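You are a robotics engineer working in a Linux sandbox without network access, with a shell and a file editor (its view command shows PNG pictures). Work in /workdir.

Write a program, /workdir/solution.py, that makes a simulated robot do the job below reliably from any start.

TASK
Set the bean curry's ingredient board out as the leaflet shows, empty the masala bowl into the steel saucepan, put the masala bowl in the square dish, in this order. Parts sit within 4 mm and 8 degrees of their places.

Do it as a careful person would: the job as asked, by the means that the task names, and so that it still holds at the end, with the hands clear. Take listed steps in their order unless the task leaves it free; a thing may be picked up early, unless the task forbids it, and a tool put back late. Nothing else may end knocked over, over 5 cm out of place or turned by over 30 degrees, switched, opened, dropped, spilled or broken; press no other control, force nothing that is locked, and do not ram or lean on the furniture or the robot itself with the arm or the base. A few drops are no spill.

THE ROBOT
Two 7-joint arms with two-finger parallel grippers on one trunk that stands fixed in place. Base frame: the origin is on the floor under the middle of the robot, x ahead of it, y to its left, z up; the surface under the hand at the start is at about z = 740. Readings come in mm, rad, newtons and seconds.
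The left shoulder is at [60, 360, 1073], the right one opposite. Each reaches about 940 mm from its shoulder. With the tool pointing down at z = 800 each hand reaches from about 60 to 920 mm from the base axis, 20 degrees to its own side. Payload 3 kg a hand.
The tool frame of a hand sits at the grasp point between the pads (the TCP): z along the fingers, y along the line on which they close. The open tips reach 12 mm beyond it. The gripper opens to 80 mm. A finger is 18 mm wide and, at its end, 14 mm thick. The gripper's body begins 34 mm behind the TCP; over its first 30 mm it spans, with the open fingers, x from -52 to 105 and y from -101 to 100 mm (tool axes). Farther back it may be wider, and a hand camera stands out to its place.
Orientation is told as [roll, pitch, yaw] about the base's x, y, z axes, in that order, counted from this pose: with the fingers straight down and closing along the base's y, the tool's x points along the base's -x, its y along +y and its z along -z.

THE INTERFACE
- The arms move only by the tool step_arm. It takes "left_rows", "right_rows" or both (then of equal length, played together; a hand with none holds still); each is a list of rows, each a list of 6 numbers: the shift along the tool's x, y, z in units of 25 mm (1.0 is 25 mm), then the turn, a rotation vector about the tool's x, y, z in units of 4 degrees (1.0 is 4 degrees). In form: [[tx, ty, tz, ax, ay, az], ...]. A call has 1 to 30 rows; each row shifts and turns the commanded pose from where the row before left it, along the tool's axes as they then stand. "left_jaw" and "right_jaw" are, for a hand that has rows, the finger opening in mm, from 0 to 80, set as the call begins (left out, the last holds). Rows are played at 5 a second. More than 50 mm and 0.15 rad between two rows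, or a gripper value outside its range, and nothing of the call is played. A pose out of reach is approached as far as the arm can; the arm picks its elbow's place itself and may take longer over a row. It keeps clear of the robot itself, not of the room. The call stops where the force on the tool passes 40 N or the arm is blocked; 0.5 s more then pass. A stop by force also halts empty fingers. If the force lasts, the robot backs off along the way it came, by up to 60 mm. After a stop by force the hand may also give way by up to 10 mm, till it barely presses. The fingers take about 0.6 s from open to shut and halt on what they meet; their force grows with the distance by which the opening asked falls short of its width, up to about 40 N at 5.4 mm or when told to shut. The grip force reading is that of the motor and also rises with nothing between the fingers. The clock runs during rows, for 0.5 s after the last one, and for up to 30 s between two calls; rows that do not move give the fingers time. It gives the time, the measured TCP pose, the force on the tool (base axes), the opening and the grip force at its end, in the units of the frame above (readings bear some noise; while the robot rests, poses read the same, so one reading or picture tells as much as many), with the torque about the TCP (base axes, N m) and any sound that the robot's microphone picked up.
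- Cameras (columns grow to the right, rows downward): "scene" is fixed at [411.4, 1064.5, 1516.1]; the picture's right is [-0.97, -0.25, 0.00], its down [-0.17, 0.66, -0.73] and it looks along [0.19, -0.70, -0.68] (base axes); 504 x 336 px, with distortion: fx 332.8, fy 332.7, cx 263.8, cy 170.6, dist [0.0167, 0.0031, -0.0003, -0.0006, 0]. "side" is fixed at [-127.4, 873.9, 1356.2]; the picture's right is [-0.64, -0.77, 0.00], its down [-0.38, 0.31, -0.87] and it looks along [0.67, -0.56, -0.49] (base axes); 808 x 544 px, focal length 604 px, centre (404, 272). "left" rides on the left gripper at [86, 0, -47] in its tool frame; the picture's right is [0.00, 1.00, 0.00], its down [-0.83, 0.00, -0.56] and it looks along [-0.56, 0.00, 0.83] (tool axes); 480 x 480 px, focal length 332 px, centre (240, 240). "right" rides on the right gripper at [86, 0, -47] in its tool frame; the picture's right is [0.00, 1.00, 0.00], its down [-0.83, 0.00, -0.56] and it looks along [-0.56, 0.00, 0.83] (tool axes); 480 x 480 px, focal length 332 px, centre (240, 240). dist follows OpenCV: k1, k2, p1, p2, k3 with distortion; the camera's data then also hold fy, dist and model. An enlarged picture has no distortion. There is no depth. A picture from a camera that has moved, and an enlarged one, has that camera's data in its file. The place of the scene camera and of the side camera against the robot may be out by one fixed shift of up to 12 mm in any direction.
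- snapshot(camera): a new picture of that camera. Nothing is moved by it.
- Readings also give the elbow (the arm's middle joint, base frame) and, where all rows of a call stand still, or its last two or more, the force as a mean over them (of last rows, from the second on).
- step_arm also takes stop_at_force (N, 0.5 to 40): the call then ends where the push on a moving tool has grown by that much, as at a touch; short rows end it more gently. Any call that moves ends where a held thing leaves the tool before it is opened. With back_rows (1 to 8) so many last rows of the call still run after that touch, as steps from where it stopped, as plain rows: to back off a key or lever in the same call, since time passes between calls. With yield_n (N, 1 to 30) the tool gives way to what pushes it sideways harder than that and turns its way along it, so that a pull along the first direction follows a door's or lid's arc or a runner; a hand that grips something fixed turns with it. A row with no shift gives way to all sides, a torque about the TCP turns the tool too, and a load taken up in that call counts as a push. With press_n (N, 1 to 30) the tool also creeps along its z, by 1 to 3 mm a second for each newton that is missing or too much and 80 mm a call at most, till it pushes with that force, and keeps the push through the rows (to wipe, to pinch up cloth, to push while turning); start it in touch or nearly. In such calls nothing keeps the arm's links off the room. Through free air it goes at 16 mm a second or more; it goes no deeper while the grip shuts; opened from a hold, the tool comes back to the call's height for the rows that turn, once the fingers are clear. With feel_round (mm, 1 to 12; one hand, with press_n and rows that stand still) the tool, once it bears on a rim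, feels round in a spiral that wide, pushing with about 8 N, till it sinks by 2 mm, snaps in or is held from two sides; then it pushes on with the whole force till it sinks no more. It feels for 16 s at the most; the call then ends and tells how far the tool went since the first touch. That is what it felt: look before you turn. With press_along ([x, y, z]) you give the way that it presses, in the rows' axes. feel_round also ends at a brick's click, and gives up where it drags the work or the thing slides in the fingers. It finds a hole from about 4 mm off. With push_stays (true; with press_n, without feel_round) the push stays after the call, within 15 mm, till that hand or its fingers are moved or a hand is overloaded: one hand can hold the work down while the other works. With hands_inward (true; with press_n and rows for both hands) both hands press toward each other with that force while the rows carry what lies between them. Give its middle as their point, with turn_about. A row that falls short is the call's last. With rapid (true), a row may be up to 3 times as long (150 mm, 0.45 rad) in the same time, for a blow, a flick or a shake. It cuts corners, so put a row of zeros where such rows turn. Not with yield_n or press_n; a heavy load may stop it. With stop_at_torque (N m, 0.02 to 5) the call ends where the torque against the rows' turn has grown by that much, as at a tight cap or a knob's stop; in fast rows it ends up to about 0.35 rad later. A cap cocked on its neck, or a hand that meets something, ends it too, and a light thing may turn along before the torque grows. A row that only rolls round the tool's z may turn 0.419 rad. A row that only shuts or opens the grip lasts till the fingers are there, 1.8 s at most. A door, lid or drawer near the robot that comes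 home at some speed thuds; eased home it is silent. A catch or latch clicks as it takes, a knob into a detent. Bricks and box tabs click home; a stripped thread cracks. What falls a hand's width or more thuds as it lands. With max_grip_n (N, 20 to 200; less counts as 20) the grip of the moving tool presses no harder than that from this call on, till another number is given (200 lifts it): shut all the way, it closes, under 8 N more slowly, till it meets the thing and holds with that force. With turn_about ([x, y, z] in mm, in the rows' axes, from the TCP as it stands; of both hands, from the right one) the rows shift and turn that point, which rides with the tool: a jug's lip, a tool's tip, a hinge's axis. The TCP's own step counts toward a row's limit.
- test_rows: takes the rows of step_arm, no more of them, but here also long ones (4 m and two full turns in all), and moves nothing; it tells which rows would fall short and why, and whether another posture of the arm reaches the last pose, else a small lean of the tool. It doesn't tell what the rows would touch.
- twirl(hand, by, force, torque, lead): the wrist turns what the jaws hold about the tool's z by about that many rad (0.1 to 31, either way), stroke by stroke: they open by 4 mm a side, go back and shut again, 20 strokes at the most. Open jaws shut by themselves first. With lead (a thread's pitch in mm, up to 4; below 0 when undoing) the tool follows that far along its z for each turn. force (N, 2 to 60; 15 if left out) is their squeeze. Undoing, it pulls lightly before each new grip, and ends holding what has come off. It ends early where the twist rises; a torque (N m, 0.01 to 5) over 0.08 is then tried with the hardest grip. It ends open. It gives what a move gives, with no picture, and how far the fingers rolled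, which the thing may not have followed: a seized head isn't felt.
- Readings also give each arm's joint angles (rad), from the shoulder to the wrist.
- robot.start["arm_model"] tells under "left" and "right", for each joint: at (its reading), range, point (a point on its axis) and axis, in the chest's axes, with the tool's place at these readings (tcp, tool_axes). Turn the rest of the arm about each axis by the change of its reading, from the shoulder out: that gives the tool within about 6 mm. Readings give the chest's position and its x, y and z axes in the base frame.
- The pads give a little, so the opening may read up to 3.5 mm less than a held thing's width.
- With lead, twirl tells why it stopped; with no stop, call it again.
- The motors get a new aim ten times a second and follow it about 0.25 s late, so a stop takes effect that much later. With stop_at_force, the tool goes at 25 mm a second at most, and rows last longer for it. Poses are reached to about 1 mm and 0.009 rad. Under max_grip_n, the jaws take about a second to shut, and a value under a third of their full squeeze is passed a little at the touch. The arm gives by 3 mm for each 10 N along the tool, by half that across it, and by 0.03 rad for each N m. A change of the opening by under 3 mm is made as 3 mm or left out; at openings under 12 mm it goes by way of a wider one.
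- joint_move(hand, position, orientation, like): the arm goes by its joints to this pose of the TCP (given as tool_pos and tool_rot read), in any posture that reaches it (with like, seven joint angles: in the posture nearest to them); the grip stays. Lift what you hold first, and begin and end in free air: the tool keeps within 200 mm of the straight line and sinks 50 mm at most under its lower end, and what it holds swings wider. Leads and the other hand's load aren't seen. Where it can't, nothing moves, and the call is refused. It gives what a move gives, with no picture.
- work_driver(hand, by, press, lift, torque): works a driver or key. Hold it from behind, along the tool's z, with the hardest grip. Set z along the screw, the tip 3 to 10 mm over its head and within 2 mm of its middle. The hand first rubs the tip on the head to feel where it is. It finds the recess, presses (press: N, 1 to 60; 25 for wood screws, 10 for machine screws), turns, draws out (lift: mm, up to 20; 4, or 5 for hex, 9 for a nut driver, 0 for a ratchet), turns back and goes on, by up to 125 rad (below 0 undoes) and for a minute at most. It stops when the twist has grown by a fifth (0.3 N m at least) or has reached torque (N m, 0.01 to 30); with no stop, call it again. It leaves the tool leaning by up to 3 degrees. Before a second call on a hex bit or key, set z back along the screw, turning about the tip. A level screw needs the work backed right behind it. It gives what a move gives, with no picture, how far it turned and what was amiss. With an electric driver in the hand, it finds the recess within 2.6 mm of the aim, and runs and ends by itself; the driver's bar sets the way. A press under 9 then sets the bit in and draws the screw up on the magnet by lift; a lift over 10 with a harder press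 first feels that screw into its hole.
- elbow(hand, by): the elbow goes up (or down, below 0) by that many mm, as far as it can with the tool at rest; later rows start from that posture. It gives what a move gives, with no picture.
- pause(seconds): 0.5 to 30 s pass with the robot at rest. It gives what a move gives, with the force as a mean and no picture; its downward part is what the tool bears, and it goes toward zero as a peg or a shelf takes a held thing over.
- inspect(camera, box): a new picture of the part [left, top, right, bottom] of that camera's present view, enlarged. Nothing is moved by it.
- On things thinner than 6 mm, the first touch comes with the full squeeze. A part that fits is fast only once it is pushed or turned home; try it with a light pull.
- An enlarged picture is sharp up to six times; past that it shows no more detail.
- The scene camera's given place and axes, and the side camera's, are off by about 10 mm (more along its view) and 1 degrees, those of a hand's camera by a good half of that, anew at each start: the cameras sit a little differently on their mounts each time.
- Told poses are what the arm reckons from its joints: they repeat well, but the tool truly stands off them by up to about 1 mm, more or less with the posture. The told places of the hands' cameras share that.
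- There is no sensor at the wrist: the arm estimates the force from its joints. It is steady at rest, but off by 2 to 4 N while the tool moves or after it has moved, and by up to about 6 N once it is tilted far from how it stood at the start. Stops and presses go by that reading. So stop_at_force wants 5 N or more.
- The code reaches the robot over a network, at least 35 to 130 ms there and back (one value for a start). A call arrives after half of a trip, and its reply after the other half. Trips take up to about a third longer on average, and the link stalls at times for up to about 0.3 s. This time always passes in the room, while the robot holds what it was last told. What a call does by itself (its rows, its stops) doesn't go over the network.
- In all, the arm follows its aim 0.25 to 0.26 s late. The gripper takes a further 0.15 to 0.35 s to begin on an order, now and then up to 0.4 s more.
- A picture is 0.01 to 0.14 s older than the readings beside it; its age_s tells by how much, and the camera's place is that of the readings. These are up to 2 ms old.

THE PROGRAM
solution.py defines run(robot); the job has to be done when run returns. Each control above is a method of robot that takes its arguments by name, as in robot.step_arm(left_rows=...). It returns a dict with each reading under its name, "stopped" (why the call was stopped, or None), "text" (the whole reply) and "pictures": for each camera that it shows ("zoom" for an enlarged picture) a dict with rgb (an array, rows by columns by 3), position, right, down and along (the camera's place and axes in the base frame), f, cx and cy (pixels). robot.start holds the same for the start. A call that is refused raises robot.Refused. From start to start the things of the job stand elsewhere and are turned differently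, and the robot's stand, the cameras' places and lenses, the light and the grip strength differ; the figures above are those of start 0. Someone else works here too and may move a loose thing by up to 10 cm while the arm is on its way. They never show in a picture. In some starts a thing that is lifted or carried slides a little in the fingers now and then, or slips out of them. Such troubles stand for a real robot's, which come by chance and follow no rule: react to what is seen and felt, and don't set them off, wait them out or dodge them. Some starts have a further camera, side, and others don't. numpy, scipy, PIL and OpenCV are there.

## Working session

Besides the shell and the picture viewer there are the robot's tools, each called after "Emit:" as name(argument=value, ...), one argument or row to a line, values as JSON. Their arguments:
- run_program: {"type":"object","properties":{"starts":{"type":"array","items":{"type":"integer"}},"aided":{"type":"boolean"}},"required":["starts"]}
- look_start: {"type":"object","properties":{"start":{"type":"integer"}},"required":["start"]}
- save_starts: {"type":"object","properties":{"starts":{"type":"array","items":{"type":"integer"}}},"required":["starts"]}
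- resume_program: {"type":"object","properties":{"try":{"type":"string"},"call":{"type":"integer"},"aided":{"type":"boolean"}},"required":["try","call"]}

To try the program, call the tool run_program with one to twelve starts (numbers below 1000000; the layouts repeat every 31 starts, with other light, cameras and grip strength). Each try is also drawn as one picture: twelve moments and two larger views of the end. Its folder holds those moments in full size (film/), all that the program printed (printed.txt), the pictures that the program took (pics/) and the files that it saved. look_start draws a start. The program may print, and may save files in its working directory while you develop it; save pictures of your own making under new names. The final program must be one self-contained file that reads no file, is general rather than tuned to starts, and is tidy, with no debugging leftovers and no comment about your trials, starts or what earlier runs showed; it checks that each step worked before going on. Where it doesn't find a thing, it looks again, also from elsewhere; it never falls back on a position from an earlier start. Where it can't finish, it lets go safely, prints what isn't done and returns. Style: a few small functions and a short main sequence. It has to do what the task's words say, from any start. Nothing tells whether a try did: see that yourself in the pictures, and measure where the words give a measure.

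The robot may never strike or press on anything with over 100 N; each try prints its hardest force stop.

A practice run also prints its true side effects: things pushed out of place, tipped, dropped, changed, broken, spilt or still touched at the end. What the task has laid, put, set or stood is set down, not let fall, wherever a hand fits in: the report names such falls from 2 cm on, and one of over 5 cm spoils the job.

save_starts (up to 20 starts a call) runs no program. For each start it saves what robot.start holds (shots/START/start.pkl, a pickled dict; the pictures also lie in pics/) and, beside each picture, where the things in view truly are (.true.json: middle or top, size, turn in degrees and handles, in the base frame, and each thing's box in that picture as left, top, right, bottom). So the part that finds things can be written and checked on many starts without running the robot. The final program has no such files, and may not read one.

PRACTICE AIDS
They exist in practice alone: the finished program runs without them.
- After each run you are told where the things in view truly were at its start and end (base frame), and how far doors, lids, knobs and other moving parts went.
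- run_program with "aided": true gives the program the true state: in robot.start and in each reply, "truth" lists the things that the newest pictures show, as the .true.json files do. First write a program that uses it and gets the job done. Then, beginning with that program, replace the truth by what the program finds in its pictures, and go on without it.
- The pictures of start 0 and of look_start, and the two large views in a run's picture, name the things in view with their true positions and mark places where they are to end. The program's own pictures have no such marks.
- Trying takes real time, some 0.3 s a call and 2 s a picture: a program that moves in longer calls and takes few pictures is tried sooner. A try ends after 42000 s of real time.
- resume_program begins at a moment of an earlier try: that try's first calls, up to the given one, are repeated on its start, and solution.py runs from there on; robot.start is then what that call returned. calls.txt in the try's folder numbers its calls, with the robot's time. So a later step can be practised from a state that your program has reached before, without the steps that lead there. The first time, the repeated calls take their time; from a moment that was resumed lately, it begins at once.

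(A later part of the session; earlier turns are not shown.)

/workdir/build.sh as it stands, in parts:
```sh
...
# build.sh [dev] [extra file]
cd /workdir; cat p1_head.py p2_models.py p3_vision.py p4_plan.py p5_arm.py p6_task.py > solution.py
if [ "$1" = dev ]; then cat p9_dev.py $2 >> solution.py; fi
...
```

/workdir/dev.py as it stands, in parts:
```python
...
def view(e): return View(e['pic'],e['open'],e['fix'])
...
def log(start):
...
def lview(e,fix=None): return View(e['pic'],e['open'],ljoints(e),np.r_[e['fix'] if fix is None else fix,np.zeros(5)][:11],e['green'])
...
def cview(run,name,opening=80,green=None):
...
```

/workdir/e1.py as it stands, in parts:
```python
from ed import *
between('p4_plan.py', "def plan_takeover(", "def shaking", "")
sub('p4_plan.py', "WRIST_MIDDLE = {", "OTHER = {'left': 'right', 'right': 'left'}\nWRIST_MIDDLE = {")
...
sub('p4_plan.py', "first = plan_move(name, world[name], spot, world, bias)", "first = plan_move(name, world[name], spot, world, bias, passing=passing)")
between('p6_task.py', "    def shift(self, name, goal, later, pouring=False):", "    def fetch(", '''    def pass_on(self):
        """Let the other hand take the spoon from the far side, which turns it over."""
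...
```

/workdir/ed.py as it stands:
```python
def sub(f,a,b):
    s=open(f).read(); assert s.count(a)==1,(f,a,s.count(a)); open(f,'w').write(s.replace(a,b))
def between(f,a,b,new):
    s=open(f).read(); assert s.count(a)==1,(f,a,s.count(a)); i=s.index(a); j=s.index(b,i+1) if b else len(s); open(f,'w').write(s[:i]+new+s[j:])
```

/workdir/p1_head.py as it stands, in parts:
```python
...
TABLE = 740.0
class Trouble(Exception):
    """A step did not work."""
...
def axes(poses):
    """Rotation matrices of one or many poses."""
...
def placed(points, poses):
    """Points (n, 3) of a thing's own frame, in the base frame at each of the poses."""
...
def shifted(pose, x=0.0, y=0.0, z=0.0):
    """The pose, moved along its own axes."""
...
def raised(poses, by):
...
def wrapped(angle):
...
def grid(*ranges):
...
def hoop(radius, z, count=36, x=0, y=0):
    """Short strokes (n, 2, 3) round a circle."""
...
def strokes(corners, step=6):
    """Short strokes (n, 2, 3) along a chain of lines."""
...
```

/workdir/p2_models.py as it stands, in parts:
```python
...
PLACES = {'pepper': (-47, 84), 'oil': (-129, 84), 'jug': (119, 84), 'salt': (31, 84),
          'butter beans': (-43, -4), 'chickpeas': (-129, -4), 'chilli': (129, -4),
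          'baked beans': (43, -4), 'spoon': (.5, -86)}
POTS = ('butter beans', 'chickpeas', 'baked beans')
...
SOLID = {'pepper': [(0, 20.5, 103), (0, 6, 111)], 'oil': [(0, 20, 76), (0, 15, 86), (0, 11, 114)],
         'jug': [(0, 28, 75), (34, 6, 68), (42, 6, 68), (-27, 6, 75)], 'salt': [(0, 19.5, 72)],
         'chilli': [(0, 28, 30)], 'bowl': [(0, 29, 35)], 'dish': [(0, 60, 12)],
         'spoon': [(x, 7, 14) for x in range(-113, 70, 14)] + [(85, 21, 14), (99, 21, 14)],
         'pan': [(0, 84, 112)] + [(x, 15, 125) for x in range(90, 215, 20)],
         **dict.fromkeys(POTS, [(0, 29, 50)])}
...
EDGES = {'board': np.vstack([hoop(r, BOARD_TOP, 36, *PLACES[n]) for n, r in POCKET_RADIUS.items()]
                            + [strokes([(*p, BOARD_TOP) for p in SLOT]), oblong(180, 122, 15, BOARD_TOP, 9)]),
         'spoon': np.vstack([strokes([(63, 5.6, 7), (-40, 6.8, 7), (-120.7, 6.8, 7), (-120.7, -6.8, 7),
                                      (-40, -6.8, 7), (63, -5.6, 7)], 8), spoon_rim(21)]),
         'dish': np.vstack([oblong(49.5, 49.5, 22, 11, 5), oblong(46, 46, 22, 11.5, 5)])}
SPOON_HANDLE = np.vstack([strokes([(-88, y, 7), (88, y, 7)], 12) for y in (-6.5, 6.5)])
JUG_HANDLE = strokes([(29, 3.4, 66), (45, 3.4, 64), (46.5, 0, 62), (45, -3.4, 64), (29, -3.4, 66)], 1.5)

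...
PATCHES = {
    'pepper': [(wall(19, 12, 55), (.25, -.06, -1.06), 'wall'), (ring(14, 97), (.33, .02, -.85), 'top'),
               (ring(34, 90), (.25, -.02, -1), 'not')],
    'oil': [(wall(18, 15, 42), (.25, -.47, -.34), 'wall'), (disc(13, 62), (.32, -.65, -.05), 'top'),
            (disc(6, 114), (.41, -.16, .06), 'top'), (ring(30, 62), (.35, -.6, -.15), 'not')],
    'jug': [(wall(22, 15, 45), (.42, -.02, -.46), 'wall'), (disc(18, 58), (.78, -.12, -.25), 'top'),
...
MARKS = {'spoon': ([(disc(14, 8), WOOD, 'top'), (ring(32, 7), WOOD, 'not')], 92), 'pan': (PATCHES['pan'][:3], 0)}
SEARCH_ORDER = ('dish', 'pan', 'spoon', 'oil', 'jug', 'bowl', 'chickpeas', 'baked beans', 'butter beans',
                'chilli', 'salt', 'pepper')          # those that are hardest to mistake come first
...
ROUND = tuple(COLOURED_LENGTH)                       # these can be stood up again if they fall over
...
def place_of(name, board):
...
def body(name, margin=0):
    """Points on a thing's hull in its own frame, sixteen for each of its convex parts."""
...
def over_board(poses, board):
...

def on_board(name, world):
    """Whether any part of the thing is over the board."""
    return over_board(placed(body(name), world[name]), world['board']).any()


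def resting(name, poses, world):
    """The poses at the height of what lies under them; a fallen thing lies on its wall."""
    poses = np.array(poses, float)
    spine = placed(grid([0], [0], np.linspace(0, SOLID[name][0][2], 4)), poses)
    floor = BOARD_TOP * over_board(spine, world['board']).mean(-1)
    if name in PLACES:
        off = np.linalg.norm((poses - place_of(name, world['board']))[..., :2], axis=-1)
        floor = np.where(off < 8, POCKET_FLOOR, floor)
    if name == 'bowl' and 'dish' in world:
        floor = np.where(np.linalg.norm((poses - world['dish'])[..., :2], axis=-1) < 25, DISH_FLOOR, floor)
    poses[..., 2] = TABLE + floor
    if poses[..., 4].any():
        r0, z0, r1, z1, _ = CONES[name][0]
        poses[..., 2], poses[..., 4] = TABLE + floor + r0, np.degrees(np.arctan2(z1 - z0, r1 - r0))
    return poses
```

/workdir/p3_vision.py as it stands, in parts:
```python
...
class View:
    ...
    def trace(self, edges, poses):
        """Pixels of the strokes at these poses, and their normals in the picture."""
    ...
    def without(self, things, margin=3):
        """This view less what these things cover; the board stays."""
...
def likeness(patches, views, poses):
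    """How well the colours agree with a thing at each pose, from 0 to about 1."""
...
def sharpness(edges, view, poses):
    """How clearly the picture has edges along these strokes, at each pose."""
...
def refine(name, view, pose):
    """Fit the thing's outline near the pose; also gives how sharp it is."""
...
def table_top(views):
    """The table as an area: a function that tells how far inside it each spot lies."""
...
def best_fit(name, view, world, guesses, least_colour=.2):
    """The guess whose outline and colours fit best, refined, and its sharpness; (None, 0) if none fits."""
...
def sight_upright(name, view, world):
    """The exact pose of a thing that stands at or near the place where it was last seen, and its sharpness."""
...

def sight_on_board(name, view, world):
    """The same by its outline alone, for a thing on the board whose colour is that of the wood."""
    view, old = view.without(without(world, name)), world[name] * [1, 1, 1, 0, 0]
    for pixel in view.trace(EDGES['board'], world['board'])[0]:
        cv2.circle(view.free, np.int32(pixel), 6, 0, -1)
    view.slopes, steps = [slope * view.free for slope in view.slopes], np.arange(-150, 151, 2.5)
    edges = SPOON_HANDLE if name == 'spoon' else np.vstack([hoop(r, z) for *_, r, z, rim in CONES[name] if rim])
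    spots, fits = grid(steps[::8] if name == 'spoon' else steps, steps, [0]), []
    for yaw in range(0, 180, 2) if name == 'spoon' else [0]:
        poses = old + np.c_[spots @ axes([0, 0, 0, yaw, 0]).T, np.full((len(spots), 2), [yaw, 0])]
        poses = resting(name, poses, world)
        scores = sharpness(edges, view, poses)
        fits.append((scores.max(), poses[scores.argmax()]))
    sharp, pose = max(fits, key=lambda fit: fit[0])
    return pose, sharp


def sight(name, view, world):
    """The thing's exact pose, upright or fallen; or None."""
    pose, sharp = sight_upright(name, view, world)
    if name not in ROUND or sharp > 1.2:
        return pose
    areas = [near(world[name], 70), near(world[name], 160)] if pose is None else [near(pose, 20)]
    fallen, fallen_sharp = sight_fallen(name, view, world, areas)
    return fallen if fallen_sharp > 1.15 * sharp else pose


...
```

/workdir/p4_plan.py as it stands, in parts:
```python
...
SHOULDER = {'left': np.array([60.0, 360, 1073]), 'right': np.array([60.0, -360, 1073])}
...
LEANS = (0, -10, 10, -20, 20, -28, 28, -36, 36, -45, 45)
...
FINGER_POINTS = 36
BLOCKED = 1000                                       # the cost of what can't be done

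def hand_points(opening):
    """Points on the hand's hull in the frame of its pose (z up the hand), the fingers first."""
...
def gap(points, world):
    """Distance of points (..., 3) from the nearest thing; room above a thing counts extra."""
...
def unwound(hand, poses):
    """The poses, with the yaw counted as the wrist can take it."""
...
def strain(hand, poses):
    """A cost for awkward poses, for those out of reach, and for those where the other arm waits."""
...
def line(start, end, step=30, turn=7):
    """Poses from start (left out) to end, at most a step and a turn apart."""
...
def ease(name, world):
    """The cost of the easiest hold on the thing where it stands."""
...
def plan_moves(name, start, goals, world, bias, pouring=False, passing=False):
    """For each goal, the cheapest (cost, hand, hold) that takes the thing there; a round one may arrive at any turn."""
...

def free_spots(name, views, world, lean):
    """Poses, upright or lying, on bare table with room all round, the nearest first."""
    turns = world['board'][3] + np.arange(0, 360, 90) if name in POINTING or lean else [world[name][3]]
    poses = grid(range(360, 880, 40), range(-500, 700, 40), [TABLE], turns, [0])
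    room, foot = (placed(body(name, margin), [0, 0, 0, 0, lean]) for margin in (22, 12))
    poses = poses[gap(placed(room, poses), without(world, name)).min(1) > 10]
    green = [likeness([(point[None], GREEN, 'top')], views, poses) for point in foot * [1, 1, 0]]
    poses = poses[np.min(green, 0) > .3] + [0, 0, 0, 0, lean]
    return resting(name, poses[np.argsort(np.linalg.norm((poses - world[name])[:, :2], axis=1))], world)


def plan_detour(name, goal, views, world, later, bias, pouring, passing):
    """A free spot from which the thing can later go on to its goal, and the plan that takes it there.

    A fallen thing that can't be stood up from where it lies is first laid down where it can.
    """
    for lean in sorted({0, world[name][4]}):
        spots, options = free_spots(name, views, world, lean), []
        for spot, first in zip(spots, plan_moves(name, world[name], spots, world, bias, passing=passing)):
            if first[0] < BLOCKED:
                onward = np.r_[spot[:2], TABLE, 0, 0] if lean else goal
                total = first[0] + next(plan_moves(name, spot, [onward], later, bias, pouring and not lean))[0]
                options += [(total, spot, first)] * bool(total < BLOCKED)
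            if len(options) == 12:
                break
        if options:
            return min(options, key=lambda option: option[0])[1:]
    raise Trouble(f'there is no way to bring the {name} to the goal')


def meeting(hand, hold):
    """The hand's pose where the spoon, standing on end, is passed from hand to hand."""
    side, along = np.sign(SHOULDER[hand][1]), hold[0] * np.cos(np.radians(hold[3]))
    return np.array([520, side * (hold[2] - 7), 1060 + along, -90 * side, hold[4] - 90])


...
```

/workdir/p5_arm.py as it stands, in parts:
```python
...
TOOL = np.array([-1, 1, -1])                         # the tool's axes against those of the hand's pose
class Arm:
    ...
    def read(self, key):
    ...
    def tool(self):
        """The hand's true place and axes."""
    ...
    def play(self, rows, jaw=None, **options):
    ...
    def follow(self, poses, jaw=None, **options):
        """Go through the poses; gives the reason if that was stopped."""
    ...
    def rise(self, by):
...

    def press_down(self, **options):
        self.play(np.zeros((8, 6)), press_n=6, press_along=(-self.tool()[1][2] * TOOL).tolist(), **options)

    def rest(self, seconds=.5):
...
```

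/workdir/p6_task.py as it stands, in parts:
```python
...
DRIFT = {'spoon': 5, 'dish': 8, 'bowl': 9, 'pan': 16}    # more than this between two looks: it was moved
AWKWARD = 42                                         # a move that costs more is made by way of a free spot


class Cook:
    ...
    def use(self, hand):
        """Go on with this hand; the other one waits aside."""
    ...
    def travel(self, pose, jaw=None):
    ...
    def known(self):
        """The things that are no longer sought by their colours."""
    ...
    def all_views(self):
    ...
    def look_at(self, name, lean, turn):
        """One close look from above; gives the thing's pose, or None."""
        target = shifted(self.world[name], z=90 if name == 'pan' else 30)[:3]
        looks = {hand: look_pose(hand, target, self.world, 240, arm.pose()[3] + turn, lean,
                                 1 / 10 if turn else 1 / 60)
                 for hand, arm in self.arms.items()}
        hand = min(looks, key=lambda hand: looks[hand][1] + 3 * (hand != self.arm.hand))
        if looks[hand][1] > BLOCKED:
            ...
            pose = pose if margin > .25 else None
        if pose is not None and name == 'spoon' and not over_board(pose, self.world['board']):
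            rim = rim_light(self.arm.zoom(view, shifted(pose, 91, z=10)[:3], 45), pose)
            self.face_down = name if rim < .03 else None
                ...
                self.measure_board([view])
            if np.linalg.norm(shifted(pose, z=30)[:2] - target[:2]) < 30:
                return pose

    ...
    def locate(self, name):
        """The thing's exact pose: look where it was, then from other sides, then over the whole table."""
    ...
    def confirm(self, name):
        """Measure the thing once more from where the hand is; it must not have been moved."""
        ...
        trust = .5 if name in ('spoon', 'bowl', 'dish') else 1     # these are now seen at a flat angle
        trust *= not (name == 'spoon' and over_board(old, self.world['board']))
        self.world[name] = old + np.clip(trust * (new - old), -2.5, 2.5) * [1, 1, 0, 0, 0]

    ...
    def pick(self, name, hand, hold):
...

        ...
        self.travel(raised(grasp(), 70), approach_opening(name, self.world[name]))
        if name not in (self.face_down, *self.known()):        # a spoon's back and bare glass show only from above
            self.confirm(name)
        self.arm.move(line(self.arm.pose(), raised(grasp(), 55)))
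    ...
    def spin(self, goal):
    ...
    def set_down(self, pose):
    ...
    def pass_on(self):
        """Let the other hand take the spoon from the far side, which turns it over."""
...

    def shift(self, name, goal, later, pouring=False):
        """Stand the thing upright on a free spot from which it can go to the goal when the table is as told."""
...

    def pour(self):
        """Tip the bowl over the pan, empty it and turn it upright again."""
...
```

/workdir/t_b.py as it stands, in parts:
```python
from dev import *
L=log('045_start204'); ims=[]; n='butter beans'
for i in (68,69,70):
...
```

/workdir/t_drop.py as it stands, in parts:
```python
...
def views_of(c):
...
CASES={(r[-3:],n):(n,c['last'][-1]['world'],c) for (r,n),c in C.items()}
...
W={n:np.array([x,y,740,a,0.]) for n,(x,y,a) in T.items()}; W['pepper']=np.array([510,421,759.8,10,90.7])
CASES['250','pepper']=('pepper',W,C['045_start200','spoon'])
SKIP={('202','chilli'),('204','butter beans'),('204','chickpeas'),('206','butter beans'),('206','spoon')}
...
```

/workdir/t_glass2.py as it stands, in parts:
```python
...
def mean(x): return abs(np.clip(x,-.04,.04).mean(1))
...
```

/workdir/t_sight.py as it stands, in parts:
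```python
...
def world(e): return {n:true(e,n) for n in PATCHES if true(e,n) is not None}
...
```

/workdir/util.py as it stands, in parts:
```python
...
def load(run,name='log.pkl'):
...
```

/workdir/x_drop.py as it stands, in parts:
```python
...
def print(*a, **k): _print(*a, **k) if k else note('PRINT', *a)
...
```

View /workdir/v/a.png

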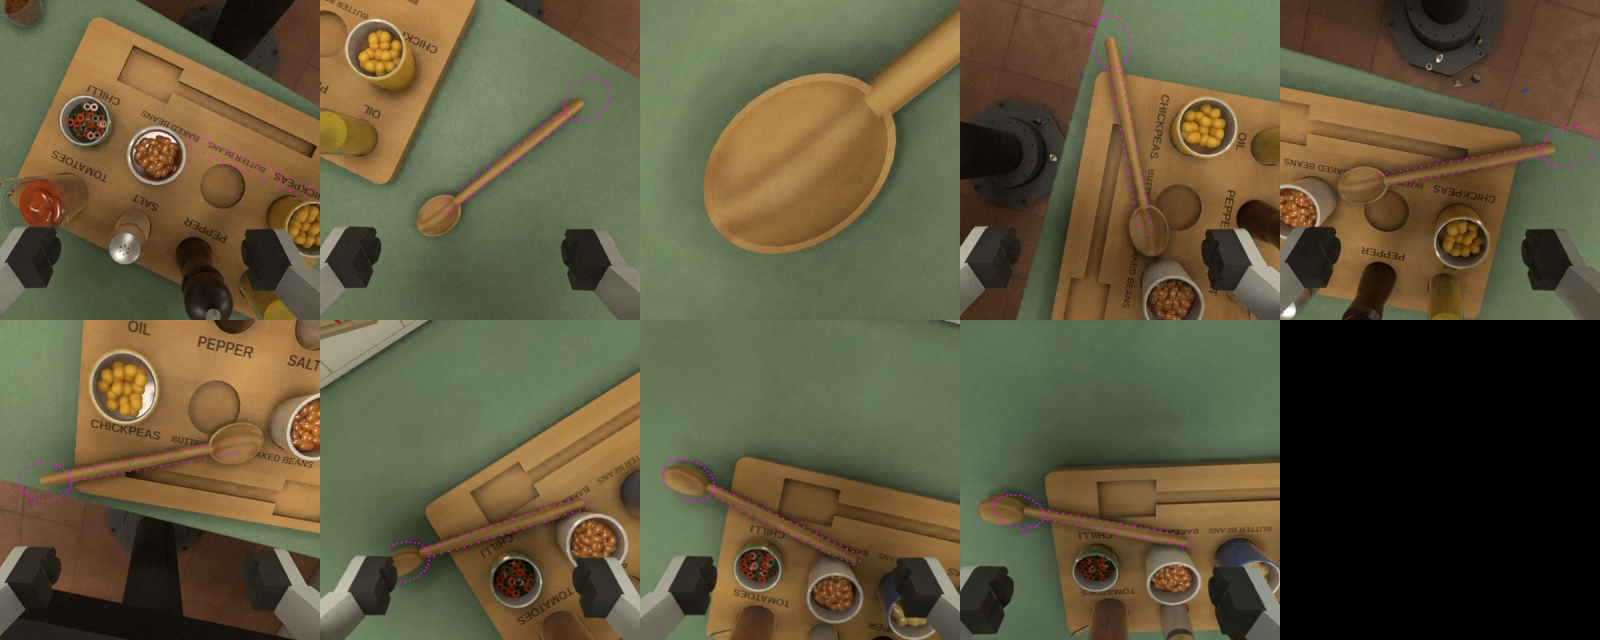

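```bash
cd /workdir; python3 - <<'EOF'
from ed import *
between('p2_models.py','def on_board(name, world):','def resting','''def touches_board(name, pose, board):
    return over_board(placed(body(name), pose), board).any()


''')
sub('p2_models.py',"SPOON_HANDLE = np.vstack([strokes([(-88, y, 7), (88, y, 7)], 12) for y in (-6.5, 6.5)])\n","")
sub('p2_models.py',"SEARCH_ORDER =","""# For things that look like the board's wood: two edges that tell them from it.
TWIN_EDGES = {'spoon': [strokes([(-88, y, 7), (88, y, 7)], 12) for y in (-6.5, 6.5)],
              **dict.fromkeys(POTS, [hoop(28.9, 49), hoop(25.8, 49)])}
SEARCH_ORDER =""")
sub('p2_models.py',"0)}\n# For things that look","0)}\n\n# For things that look")
between('p3_vision.py','def sight_on_board(name, view, world):','def sight(name','''def sight_on_board(name, view, world):
    """The same for a thing on the board that only its edges give away; a spoon may lie at any roll."""
    bare, steps, fits = view.without(without(world, name)), np.arange(-150, 151, 2.5), []
    for pixel in view.trace(EDGES['board'], world['board'])[0]:
        cv2.circle(bare.free, np.int32(pixel), 6, 0, -1)
    bare.slopes = [slope * bare.free for slope in view.slopes]
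    for yaw in range(0, 180, 2) if name == 'spoon' else [0]:
        poses = grid(steps[::8] if name == 'spoon' else steps, steps, [0], [yaw], [0])
        poses[:, :3] = placed(poses[:, :3], [*world[name][:3], yaw, 0])
        poses = resting(name, poses, world)
        scores = np.minimum(*(sharpness(edges, bare, poses) for edges in TWIN_EDGES[name]))
        fits.append((scores.max(), poses[scores.argmax()]))
    sharp, pose = max(fits, key=lambda fit: fit[0])
    if sharp < .5:
        return None, 0
    if name != 'spoon':
        return best_fit(name, view, world, [pose])
    poses = np.array([shifted(pose + [0, 0, 0, flip, 0], x) for flip in (0, 180) for x in range(-30, 90, 2)])
    pose, sharp = refine(name, view, resting(name, poses[sharpness(EDGES[name], bare, poses).argmax()], world))
    wooden = likeness(PATCHES[name][1:2], [view], pose[None])[0] > .3
    return (pose, sharp) if wooden and touches_board(name, pose, world['board']) else (None, 0)


''')
sub('p3_vision.py','''    pose, sharp = sight_upright(name, view, world)
    if name not in ROUND''','''    pose, sharp = sight_upright(name, view, world)
    if pose is None and name in TWIN_EDGES:
        pose, sharp = sight_on_board(name, view, world)
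    if name not in ROUND''')
EOF
cat > t_ob.py <<'EOF'
from dev import *
import time,inspect
src=open('p3_vision.py').read(); i=src.index('def sight_on_board'); j=src.index('def sight(name')
exec(src[i:j].replace("    if sharp < .5:","    S.append(sharp)\n    if sharp < .5:")); S=[]
def go(tag,n,v,W,T,show=True):
    p,s=sight_on_board(n,v,W)
    if show or p is not None: print(tag,n,'twin',round(float(S[-1]),2),round(float(s),2),None if p is None else (((p-T)[:3]@axes(T)).round(1),round(wrapped(p[3]-T[3]))))
    return p
L=log('045_start204')
for i in (68,69,70,79,80,81): go(i,'butter beans',lview(L[i]),L[i]['world'],np.array([501,201,758,0,0.]))
L=log('045_start206')
for i in (160,161,162): go(i,'spoon',lview(L[i]),L[i]['world'],np.array([467,118,758,-63,0.]))
B=np.array([570,-6,740,92,0.]); W={n:place_of(n,B) for n in PLACES}; W['board']=B; W['spoon']=np.array([650,130,740,70,0.])
for f in ('414_right','419_right','427_left'): go(f,'spoon',cview('044_start249',f),W,np.array([627,136,758,78,0.]))
print('absent:')
for run in ('045_start200','045_start208','045_start210'):
    L=log(run); k=0
    for i,e in enumerate(L):
        if e['tag']!='look_at' or e['pic']['f']>400 or i%3: continue
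        v=lview(e); c=v.position+v.axes[:,2]*(v.position[2]-770)/-v.axes[2,2]
        for n in ('spoon','butter beans'):
            T=e['truth'].get(n)
            if T is not None and np.linalg.norm((T[:3]-c)[:2])>200:
                W=dict(e['world']); W[n]=np.r_[c[:2],740,0,0]; go((run,i),n,v,W,T*[1,1,1,1,0],False); k+=1
    print(run,k,np.sort(S[-k:])[-5:])
EOF
timeout 500 python3 t_ob.py
```

```text
68 butter beans twin 1.23 1.77 (array([ 1.1, -0.7,  0. ]), 0)
69 butter beans twin 1.32 1.74 (array([ 1.2, -0.1,  0. ]), 0)
70 butter beans twin 1.34 1.91 (array([ 1. , -0.2,  0. ]), 0)
79 butter beans twin 1.24 1.64 (array([-1.5,  0.2,  0. ]), 0)
80 butter beans twin 1.3 1.54 (array([-2.5,  0.9,  0. ]), 0)
81 butter beans twin 1.15 1.52 (array([ 1.3, -0.1,  0. ]), 0)
160 spoon twin 0.68 1.23 (array([-0.6, -1.5,  0. ]), 0)
161 spoon twin 0.75 1.27 (array([-0.4, -0.7,  0. ]), 0)
162 spoon twin 1.01 1.27 (array([-0.5, -1.2,  0. ]), 0)
414_right spoon twin 1.06 1.2 (array([25.3,  0.3,  0. ]), -1)
419_right spoon twin 0.79 0.97 (array([-59.4,  -3. ,   0. ]), 180)
427_left spoon twin 0.91 1.0 (array([11.1,  4.5,  0. ]), 0)
absent:
045_start200 13 [0.45 0.47 0.68 0.68 0.81]
045_start208 21 [0.61 0.67 0.74 0.79 0.81]
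045_start210 8 [0.41 0.45 0.61 0.64 0.72]
```

```bash
cd /workdir; python3 - <<'EOF'
from ed import *
sub('p4_plan.py','''def free_spots(name, views, world, lean):
    """Poses, upright or lying, on bare table with room all round, the nearest first."""''','''def free_spots(name, views, world, lean, spare):
    """Poses, upright or lying, on bare table with room all round and far from a thing to spare, the nearest first."""''')
sub('p4_plan.py','''    poses = poses[gap(placed(room, poses), without(world, name)).min(1) > 10]
''','''    poses = poses[gap(placed(room, poses), without(world, name)).min(1) > 10]
    if spare:
        poses = poses[gap(placed(room, poses), {spare: world[spare]}).min(1) > 70]
''')
sub('p4_plan.py','later, bias, pouring, passing):\n    """A free spot','later, bias, pouring, passing, spare):\n    """A free spot')
sub('p4_plan.py','free_spots(name, views, world, lean), []','free_spots(name, views, world, lean, spare), []')
sub('p4_plan.py','''def meeting(hand, hold):''','''def plan_nudge(name, views, world):
    """A hand, where its shut fingers come down and the step by which they bring the thing to where it can be taken.

    They bear on the spoon from above, and push anything else from behind.
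    """
    pose, others, inside, options = world[name], without(world, name), table_top(views), []
    hull = placed(body(name), pose)
    for length, turn in grid((15, 40, 70, 100, 140), range(0, 360, 30 if name == 'spoon' else 90)):
        way = axes([0, 0, 0, pose[3] + turn, 0])[:, 0]
        step, swept = np.r_[length * way, 0, 0], hull + np.arange(10, length + 6, 10)[:, None, None] * way
        safe = min(inside(hull).min(), 20 if name == 'spoon' else 60)
        if gap(swept, others).min() < min(gap(hull, others).min(), 4) - 1 or inside(swept[-1]).min() < safe - 15:
            continue
        later = ease(name, {**world, name: resting(name, pose + step, world)})
        if later > AWKWARD:
            continue
        middle = hull.mean(0)
        tips = placed(grid((-90, -50, -10, 30, 92), [0], [14]), pose) if name == 'spoon' else \\
            [middle - way * (((middle - hull) @ way).max() + 22) - [0, 0, 6]]
        starts = np.vstack([grid([x], [y], [z], pose[3] + np.arange(0, 360, 15), LEANS) for x, y, z in tips])
        starts[:, :3] = placed([[0, 0, 12]], starts)[:, 0]
        points = placed(hand_points(0), starts[:, None] + np.linspace(0, 1, 4)[:, None] * step)
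        room = np.minimum(gap(points, others).min((1, 2)), points[..., FINGER_POINTS:, 2].min((1, 2)) - TABLE)
        if name != 'spoon':
            room = np.minimum(room, gap(points[:, 0], {name: pose}).min(1))
        cost = later + length / 10 + abs(starts[:, 4]) / 4 + np.maximum(12 - room, 0) + BLOCKED * (room < 3)
        for hand in SHOULDER:
            total = cost + np.max([strain(hand, starts + move) for move in (0, step, [0, 0, 70, 0, 0])], 0)
            options.append((total.min(), hand, starts[total.argmin()], step))
    cost, *plan = min(options, key=lambda option: option[0], default=[BLOCKED])
    if cost >= BLOCKED:
        raise Trouble(f'there is no way to get at the {name}')
    return plan


def meeting(hand, hold):''')
sub('p6_task.py',"AWKWARD = 42                                         # a move that costs more is made by way of a free spot\n","")
sub('p4_plan.py',"BLOCKED = 1000 ","AWKWARD = 42                                         # a move that costs more is made by way of a free spot\nBLOCKED = 1000 ")
EOF
cat > t_drop2.py <<'EOF'
from t_drop import *
import time
for k,(n,W,c) in CASES.items():
    if k in SKIP: continue
    t=time.time()
    try: h,s,st=plan_nudge(n,views_of(c),W); r=(h,s.round(),st[:2].round())
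    except Trouble as e: r=e
    print(k,W[n].round(),r,round(time.time()-t,1))
EOF
python3 t_drop2.py
```

```text
Traceback (most recent call last):
  File "/workdir/t_drop2.py", line 6, in <module>
    try: h,s,st=plan_nudge(n,views_of(c),W); r=(h,s.round(),st[:2].round())
                ~~~~~~~~~~^^^^^^^^^^^^^^^^^
  File "<string>", line 285, in plan_nudge
  File "<string>", line 36, in placed
  File "<string>", line 30, in axes
  File "scipy/spatial/transform/_rotation.pyx", line 1428, in scipy.spatial.transform._rotation.Rotation.from_euler
  File "scipy/spatial/transform/_rotation.pyx", line 541, in scipy.spatial.transform._rotation._format_angles
ValueError: Expected `angles` to be at most 2-dimensional with width equal to number of axes specified, got (1320, 4, 2) for shape
```

```bash
cd /workdir; python3 - <<'EOF'
from ed import *
sub('p4_plan.py',"points = placed(hand_points(0), starts[:, None] + np.linspace(0, 1, 4)[:, None] * step)","points = placed(hand_points(0), starts)[:, None] + np.linspace(0, length, 4)[:, None, None] * way")
EOF
python3 t_drop2.py
```

```text
('200', 'spoon') [620. 328. 740. 358.   0.] ('left', array([530., 332., 766., 358.,   0.]), array([ 1., 15.])) 15.6
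('202', 'jug') [ 882. -148.  765.  300.   88.] there is no way to get at the jug 1.1
('202', 'baked beans') [689. 147. 758.   0.   0.] there is no way to get at the baked beans 0.4
('204', 'baked beans') [536. 124. 783. 321.  85.] there is no way to get at the baked beans 2.6
('204', 'spoon') [375. 118. 740. 266.   0.] ('left', array([368.,  26., 766., 356.,   0.]), array([ -11., -140.])) 1.3
('208', 'pepper') [674.  97. 764. 126.  91.] ('left', array([597., 206., 770., 261.,   0.]), array([  9., -12.])) 1.5
('208', 'butter beans') [577. 140. 765.  57.  85.] there is no way to get at the butter beans 1.0
('208', 'spoon') [499. 146. 740. 218.   0.] ('left', array([538., 177., 766., 323.,   0.]), array([-10.,  69.])) 4.2
('210', 'pepper') [901. 278. 760.  77.  91.] there is no way to get at the pepper 1.3
('210', 'jug') [817. 106. 765.  17.  88.] there is no way to get at the jug 1.7
('210', 'spoon') [641. 303. 740.   1.   0.] ('left', array([631., 303., 766., 271.,   0.]), array([33., 62.])) 12.4
('250', 'pepper') [510. 421. 760.  10.  91.] ('left', array([570., 388., 765., 280.,   0.]), array([-3., 15.])) 0.8
```

```bash
cd /workdir; python3 - <<'EOF'
from ed import *
between('p4_plan.py','def plan_nudge(','def meeting','''def steps_aside(name, views, world):
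    """Level steps over free table that would bring the thing to where it can be taken, with their costs."""
    pose, others, inside = world[name], without(world, name), table_top(views)
    hull = placed(body(name), pose)
    least_gap, least_inside = min(gap(hull, others).min(), 4) - 1, min(inside(hull).min(), 50) - 15
    for length, turn in grid((20, 40, 70, 100, 140), range(0, 360, 30 if name == 'spoon' else 90)):
        step = length * axes([0, 0, 0, pose[3] + turn, 0])[:, 0]
        swept = hull + np.linspace(0, 1, int(length / 10) + 1)[1:, None, None] * step
        if gap(swept, others).min() > least_gap and inside(swept[-1]).min() > least_inside:
            cost = ease(name, {**world, name: resting(name, pose + [*step, 0, 0], world)})
            if cost < AWKWARD:
                yield step, cost + length / 10


def plan_nudge(name, views, world):
    """A hand and a stroke of its shut fingers, which bear on the spoon from above or push a round thing."""
    pose, options = world[name], [(BLOCKED, None)]
    for step, cost in steps_aside(name, views, world):
        tips, way = placed(grid((-90, -50, -10, 30, 92), [0], [14]), pose), step / np.linalg.norm(step)
        if name != 'spoon':
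            middle = shifted(pose, z=SOLID[name][0][2] / 2 * bool(pose[4]))[:3]
            behind = ((middle - placed(body(name), pose)) @ way).max() + 22
            tips, step = [middle - behind * way + [0, 0, 8]], step + 10 * way
        starts = np.vstack([grid([x], [y], [z], pose[3] + np.arange(0, 360, 15), LEANS) for x, y, z in tips])
        starts[:, :3] = placed([[0, 0, 12]], starts)[:, 0]
        points = placed(hand_points(0), starts)[:, None] + np.linspace(0, 1, 4)[:, None, None] * step
        room = np.minimum(gap(points, without(world, name)), points[..., 2] - TABLE + 3).min((1, 2))
        own = gap(points[:, 0], {name: pose}).min(1) if name != 'spoon' else room
        costs = cost + abs(starts[:, 4]) / 4 + np.maximum(12 - room, 0) + BLOCKED * (np.minimum(room, own) < 3)
        for hand in SHOULDER:
            total = costs + np.max([strain(hand, starts + [*move, 0, 0]) for move in (step, (0, 0, 0), (0, 0, 70))], 0)
            options.append((total.min(), (hand, unwound(hand, starts[total.argmin()]), np.r_[step, 0, 0])))
    plan = min(options, key=lambda option: option[0])[1]
    if plan is None:
        raise Trouble(f'there is no way to get at the {name}')
    return plan


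''')
sub('p6_task.py','''        if pose is not None and name == 'spoon' and not over_board(pose, self.world['board']):
            rim =''','''        astride = pose is not None and name == 'spoon' and touches_board(name, pose, self.world['board'])
        if pose is not None and name == 'spoon' and not astride:
            rim =''')
sub('p6_task.py',"            if np.linalg.norm(shifted(pose, z=30)[:2] - target[:2]) < 30:","            if np.linalg.norm(shifted(pose, z=30)[:2] - target[:2]) < (80 if astride else 30):")
sub('p6_task.py','''        trust *= not (name == 'spoon' and over_board(old, self.world['board']))
''','')
sub('p6_task.py','''        if name not in (self.face_down, *self.known()):        # a spoon's back and bare glass show only from above
            self.confirm(name)''','''        if name not in self.known() and (name != 'spoon' or self.lies_plain(name)):
            self.confirm(name)                       # bare glass and a stray spoon show only from above''')
between('p6_task.py','    def shift(self, name','    def pour(self)','''    def lies_plain(self, name):
        """Whether the thing rests on the table the right way up."""
        pose, board = self.world[name], self.world['board']
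        if name == 'spoon':
            return not (self.face_down or touches_board(name, pose, board))
        return not (pose[4] or over_board(pose, board))

    def take(self, name, hand, hold):
        self.pick(name, hand, hold)
        if name == self.face_down:
            self.pass_on()

    def shift(self, name, goal, later, pouring=False, spare=None):
        """Stand the thing upright on a free spot from which it can go to the goal when the table is as told."""
        spot, (_, hand, hold) = plan_detour(name, goal, self.all_views(), self.world, later, self.bias,
                                            pouring, name == self.face_down, spare)
        self.take(name, hand, hold)
        self.origin = spot + self.spin(spot)
        self.set_down(self.origin)
        self.locate(name)

    def nudge(self, name):
        """Slide the thing along with the shut fingers."""
        hand, start, step = plan_nudge(name, self.all_views(), self.world)
        self.use(hand)
        self.travel(raised(start, 45), 0)
        touched = self.arm.follow(line(self.arm.pose(), raised(start, -12 * (name == 'spoon')), 4), stop_at_force=5)
        if name == 'spoon' or not touched:
            force = self.arm.bearing() if name == 'spoon' else dict(stop_at_force=10)
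            self.arm.follow(line(self.arm.pose(), self.arm.pose() + step, 5), **force)
            self.world[name] = self.world[name] + step
        self.arm.rise(70)

    def make_room(self, name):
        """Get at a thing that no hand can take: move the neighbours that hem it in, or else the thing itself."""
        hull = placed(body(name), self.world[name])
        around = [other for other in PLACES.keys() - {name, *self.seated}
                  if gap(hull, {other: self.world[other]}).min() < 90 and ease(other, self.world) < BLOCKED]
        if around and ease(name, {other: self.world[other] for other in self.world.keys() - around}) < BLOCKED:
            other = min(around, key=lambda other: ease(name, without(self.world, other)))
            self.locate(other)
            self.shift(other, place_of(other, self.world['board']), self.world, spare=name)
        else:
            self.nudge(name)
        self.locate(name)

    def fetch(self, name, goal, pouring=False):
        """Take the thing so that it can go to the goal, by way of a free spot if need be."""
        for limit in (AWKWARD, BLOCKED, BLOCKED, BLOCKED, BLOCKED):
            pose, passing = self.world[name], name == self.face_down
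            cost, hand, hold = next(plan_moves(name, pose, [goal], self.world, self.bias, pouring, passing))
            in_slot = name == 'spoon' and np.linalg.norm((pose - goal)[:2]) + abs(wrapped(pose[3] - goal[3])) < 16
            if cost < limit and (self.lies_plain(name) or in_slot or passing):
                return self.take(name, hand, hold)
            if ease(name, self.world) < BLOCKED:
                self.shift(name, goal, self.world, pouring)
            else:
                self.make_room(name)
        raise Trouble(f'could not bring the {name} within reach')

''')
sub('p5_arm.py','''    def press_down(self, **options):
        self.play(np.zeros((8, 6)), press_n=6, press_along=(-self.tool()[1][2] * TOOL).tolist(), **options)
''','''    def bearing(self):
        """The options of a move that keeps a light downward push."""
        return dict(press_n=6, press_along=(-self.tool()[1][2] * TOOL).tolist())

    def press_down(self, **options):
        self.play(np.zeros((8, 6)), **self.bearing(), **options)
''')
EOF
python3 t_drop2.py; grep -n "def pass_on" -A20 p6_task.py | tail -4
cat > t_face3.py <<'EOF'
from dev import *
rows=pickle.load(open('pour_cases.pkl','rb')); seen={}
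for run,e in rows.items(): seen[int(run.split('start')[1])%31]=e['world']
out=[]
for k in sorted(seen):
    W=dict(seen[k]); B=W['board']; W.update({n:place_of(n,B) for n in PLACES}); W['spoon']=np.array([B[0],B[1]+240,740,0,0])
    out.append((k,round(next(plan_moves('spoon',W['spoon'],[place_of('spoon',B)],W,lambda h,w:0,False,True))[0])))
print(out)
EOF
python3 t_face3.py
```

```text
('200', 'spoon') [620. 328. 740. 358.   0.] ('left', array([530., 332., 766.,  -2.,   0.]), array([-9., 18.])) 12.2
('202', 'jug') [ 882. -148.  765.  300.   88.] there is no way to get at the jug 1.1
('202', 'baked beans') [689. 147. 758.   0.   0.] there is no way to get at the baked beans 0.5
('204', 'baked beans') [536. 124. 783. 321.  85.] there is no way to get at the baked beans 2.7
('204', 'spoon') [375. 118. 740. 266.   0.] ('left', array([368.,  26., 766.,  -4.,   0.]), array([ -11., -140.])) 1.3
('208', 'pepper') [674.  97. 764. 126.  91.] ('left', array([ 610.,  115.,  784., -159.,    0.]), array([89., 64.])) 1.6
('208', 'butter beans') [577. 140. 765.  57.  85.] there is no way to get at the butter beans 1.2
('208', 'spoon') [499. 146. 740. 218.   0.] ('left', array([538., 177., 766., -37.,   0.]), array([-10.,  69.])) 4.1
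('210', 'pepper') [901. 278. 760.  77.  91.] there is no way to get at the pepper 1.3
('210', 'jug') [817. 106. 765.  17.  88.] there is no way to get at the jug 1.7
('210', 'spoon') [641. 303. 740.   1.   0.] ('left', array([631., 303., 766., -89.,   0.]), array([-2., 70.])) 12.2
('250', 'pepper') [510. 421. 760.  10.  91.] ('left', array([568., 388., 779.,  10.,   0.]), array([-5., 30.])) 0.8
316-        self.hold = hold
317-
318-    def lies_plain(self, name):
319-        """Whether the thing rests on the table the right way up."""
[(0, 1026), (1, 14), (2, 1013), (3, 1011), (4, 1012), (5, 1011), (6, 1013), (7, 18), (8, 23), (9, 1012), (10, 1012), (11, 1010), (12, 1008), (13, 1012), (14, 1011), (15, 1011), (16, 1011), (17, 1010), (18, 1014), (19, 18), (20, 1014), (21, 19), (22, 19), (23, 1013), (24, 1011), (25, 1010), (26, 1011), (27, 1016), (28, 1012), (29, 1010), (30, 1011)]
```

```bash
cd /workdir && cat build.sh && wc -l p*.py | tail -30 && cat x_drop.py && cat dp.sh
```

```text
#!/bin/bash
# build.sh [dev] [extra file]
cd /workdir; cat p1_head.py p2_models.py p3_vision.py p4_plan.py p5_arm.py p6_task.py > solution.py
if [ "$1" = dev ]; then cat p9_dev.py $2 >> solution.py; fi
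python3 -m py_compile solution.py && wc -l solution.py
   150 p2_models.py
   129 p2_old.py
   133 p2_v31.py
   138 p2_v35.py
   139 p2_v39.py
   142 p2_v40.py
   297 p3_keep.py
   283 p3_old.py
   305 p3_v31.py
   328 p3_v35.py
   335 p3_v39.py
   336 p3_v40.py
   361 p3_vision.py
   326 p4_plan.py
   268 p4_v31.py
   277 p4_v35.py
   277 p4_v39.py
   277 p4_v40.py
   285 p4_v41.py
   113 p5_arm.py
    98 p5_old.py
   492 p6_task.py
   446 p6_v31.py
   455 p6_v35.py
   451 p6_v39.py
   451 p6_v40.py
   455 p6_v41.py
    61 p9_dev.py
    94 plan0.py
  8009 total

# ---- practice only: let each thing go once in mid-carry to exercise the recovery
TRIES = 4
DROP = set(PLACES); DONE = set(); XS = 0
_print = print
def print(*a, **k): _print(*a, **k) if k else note('PRINT', *a)
_tr = Cook.travel
def travel(self, pose, jaw=None):
    name = self.load
    if name in DROP - DONE and sys._getframe(1).f_code.co_name == 'seat':
        DONE.add(name); XR = np.random.default_rng(int(self.world[name][0] * 1000) + XS); arm = self.arm
        way = next(filter(arm.reaches, routes(arm.hand, arm.pose(), unwound(arm.hand, pose), self.hull(), without(self.world, name))), None)
        if way is not None:
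            k = int(XR.uniform(.1, .85) * len(way)) + 1
            arm.follow(way[:k]); arm.follow(way[k:k + 3] if k < len(way) else way[-1:], arm.read('opening') + 10)
            note('DROPPED', name, k, len(way), arm.pose()); arm.rest(1)
            raise Trouble('practice drop')
    _tr(self, pose, jaw)
Cook.travel = travel
_pe = Cook.persist
def pe(self, step, *a):
    if step.__name__ in ('put_bowl_in_dish', 'empty_bowl'): return True
    ok = _pe(self, step, *a)
    if a: note('SET' if ok else 'GAVE UP', a[0], TRUTH.get(a[0]), self.world[a[0]])
    return True
Cook.persist = pe
_sv = Cook.survey
def sv(self, missed=None):
    _sv(self, missed); note('SURVEY', missed, len(LOG) - 1, self.world.get(missed), TRUTH.get(missed))
Cook.survey = sv
#!/bin/bash
# dp.sh RUN : outcome of practice drops
for d in /workdir/runs/$1_start*; do echo "== ${d##*/}"; python3 - $d/notes.txt <<'PY'
import sys,re
cur=None
for l in open(sys.argv[1]):
    l=re.sub(r'\s+',' ',l).replace('[ ','[').replace(' ]',']')
    if 'DROPPED' in l: cur=[re.search(r'DROPPED (\D+)',l).group(1)]; first=True
    elif cur is None: continue
    elif ' sight ' in l and first and cur[0] in l:
        cur.append('T'+(re.search(r'T (\[.*?\]|None)',l).group(1))); first=False
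    elif 'PRINT' in l and 'practice' not in l: cur.append(l.split('Trouble:')[-1].strip()[:34])
    elif 'SURVEY' in l: cur.append('S')
    elif 'plan_detour' in l and 'TROUBLE' not in l: cur.append('d')
    elif ' SET ' in l or 'GAVE UP' in l:
        o=[x for i,x in enumerate(cur) if i==0 or x!=cur[i-1]]
        print('ok  ' if ' SET ' in l else 'FAIL '+l.split()[0],' | '.join(o)[:230]); cur=None
PY
done
```

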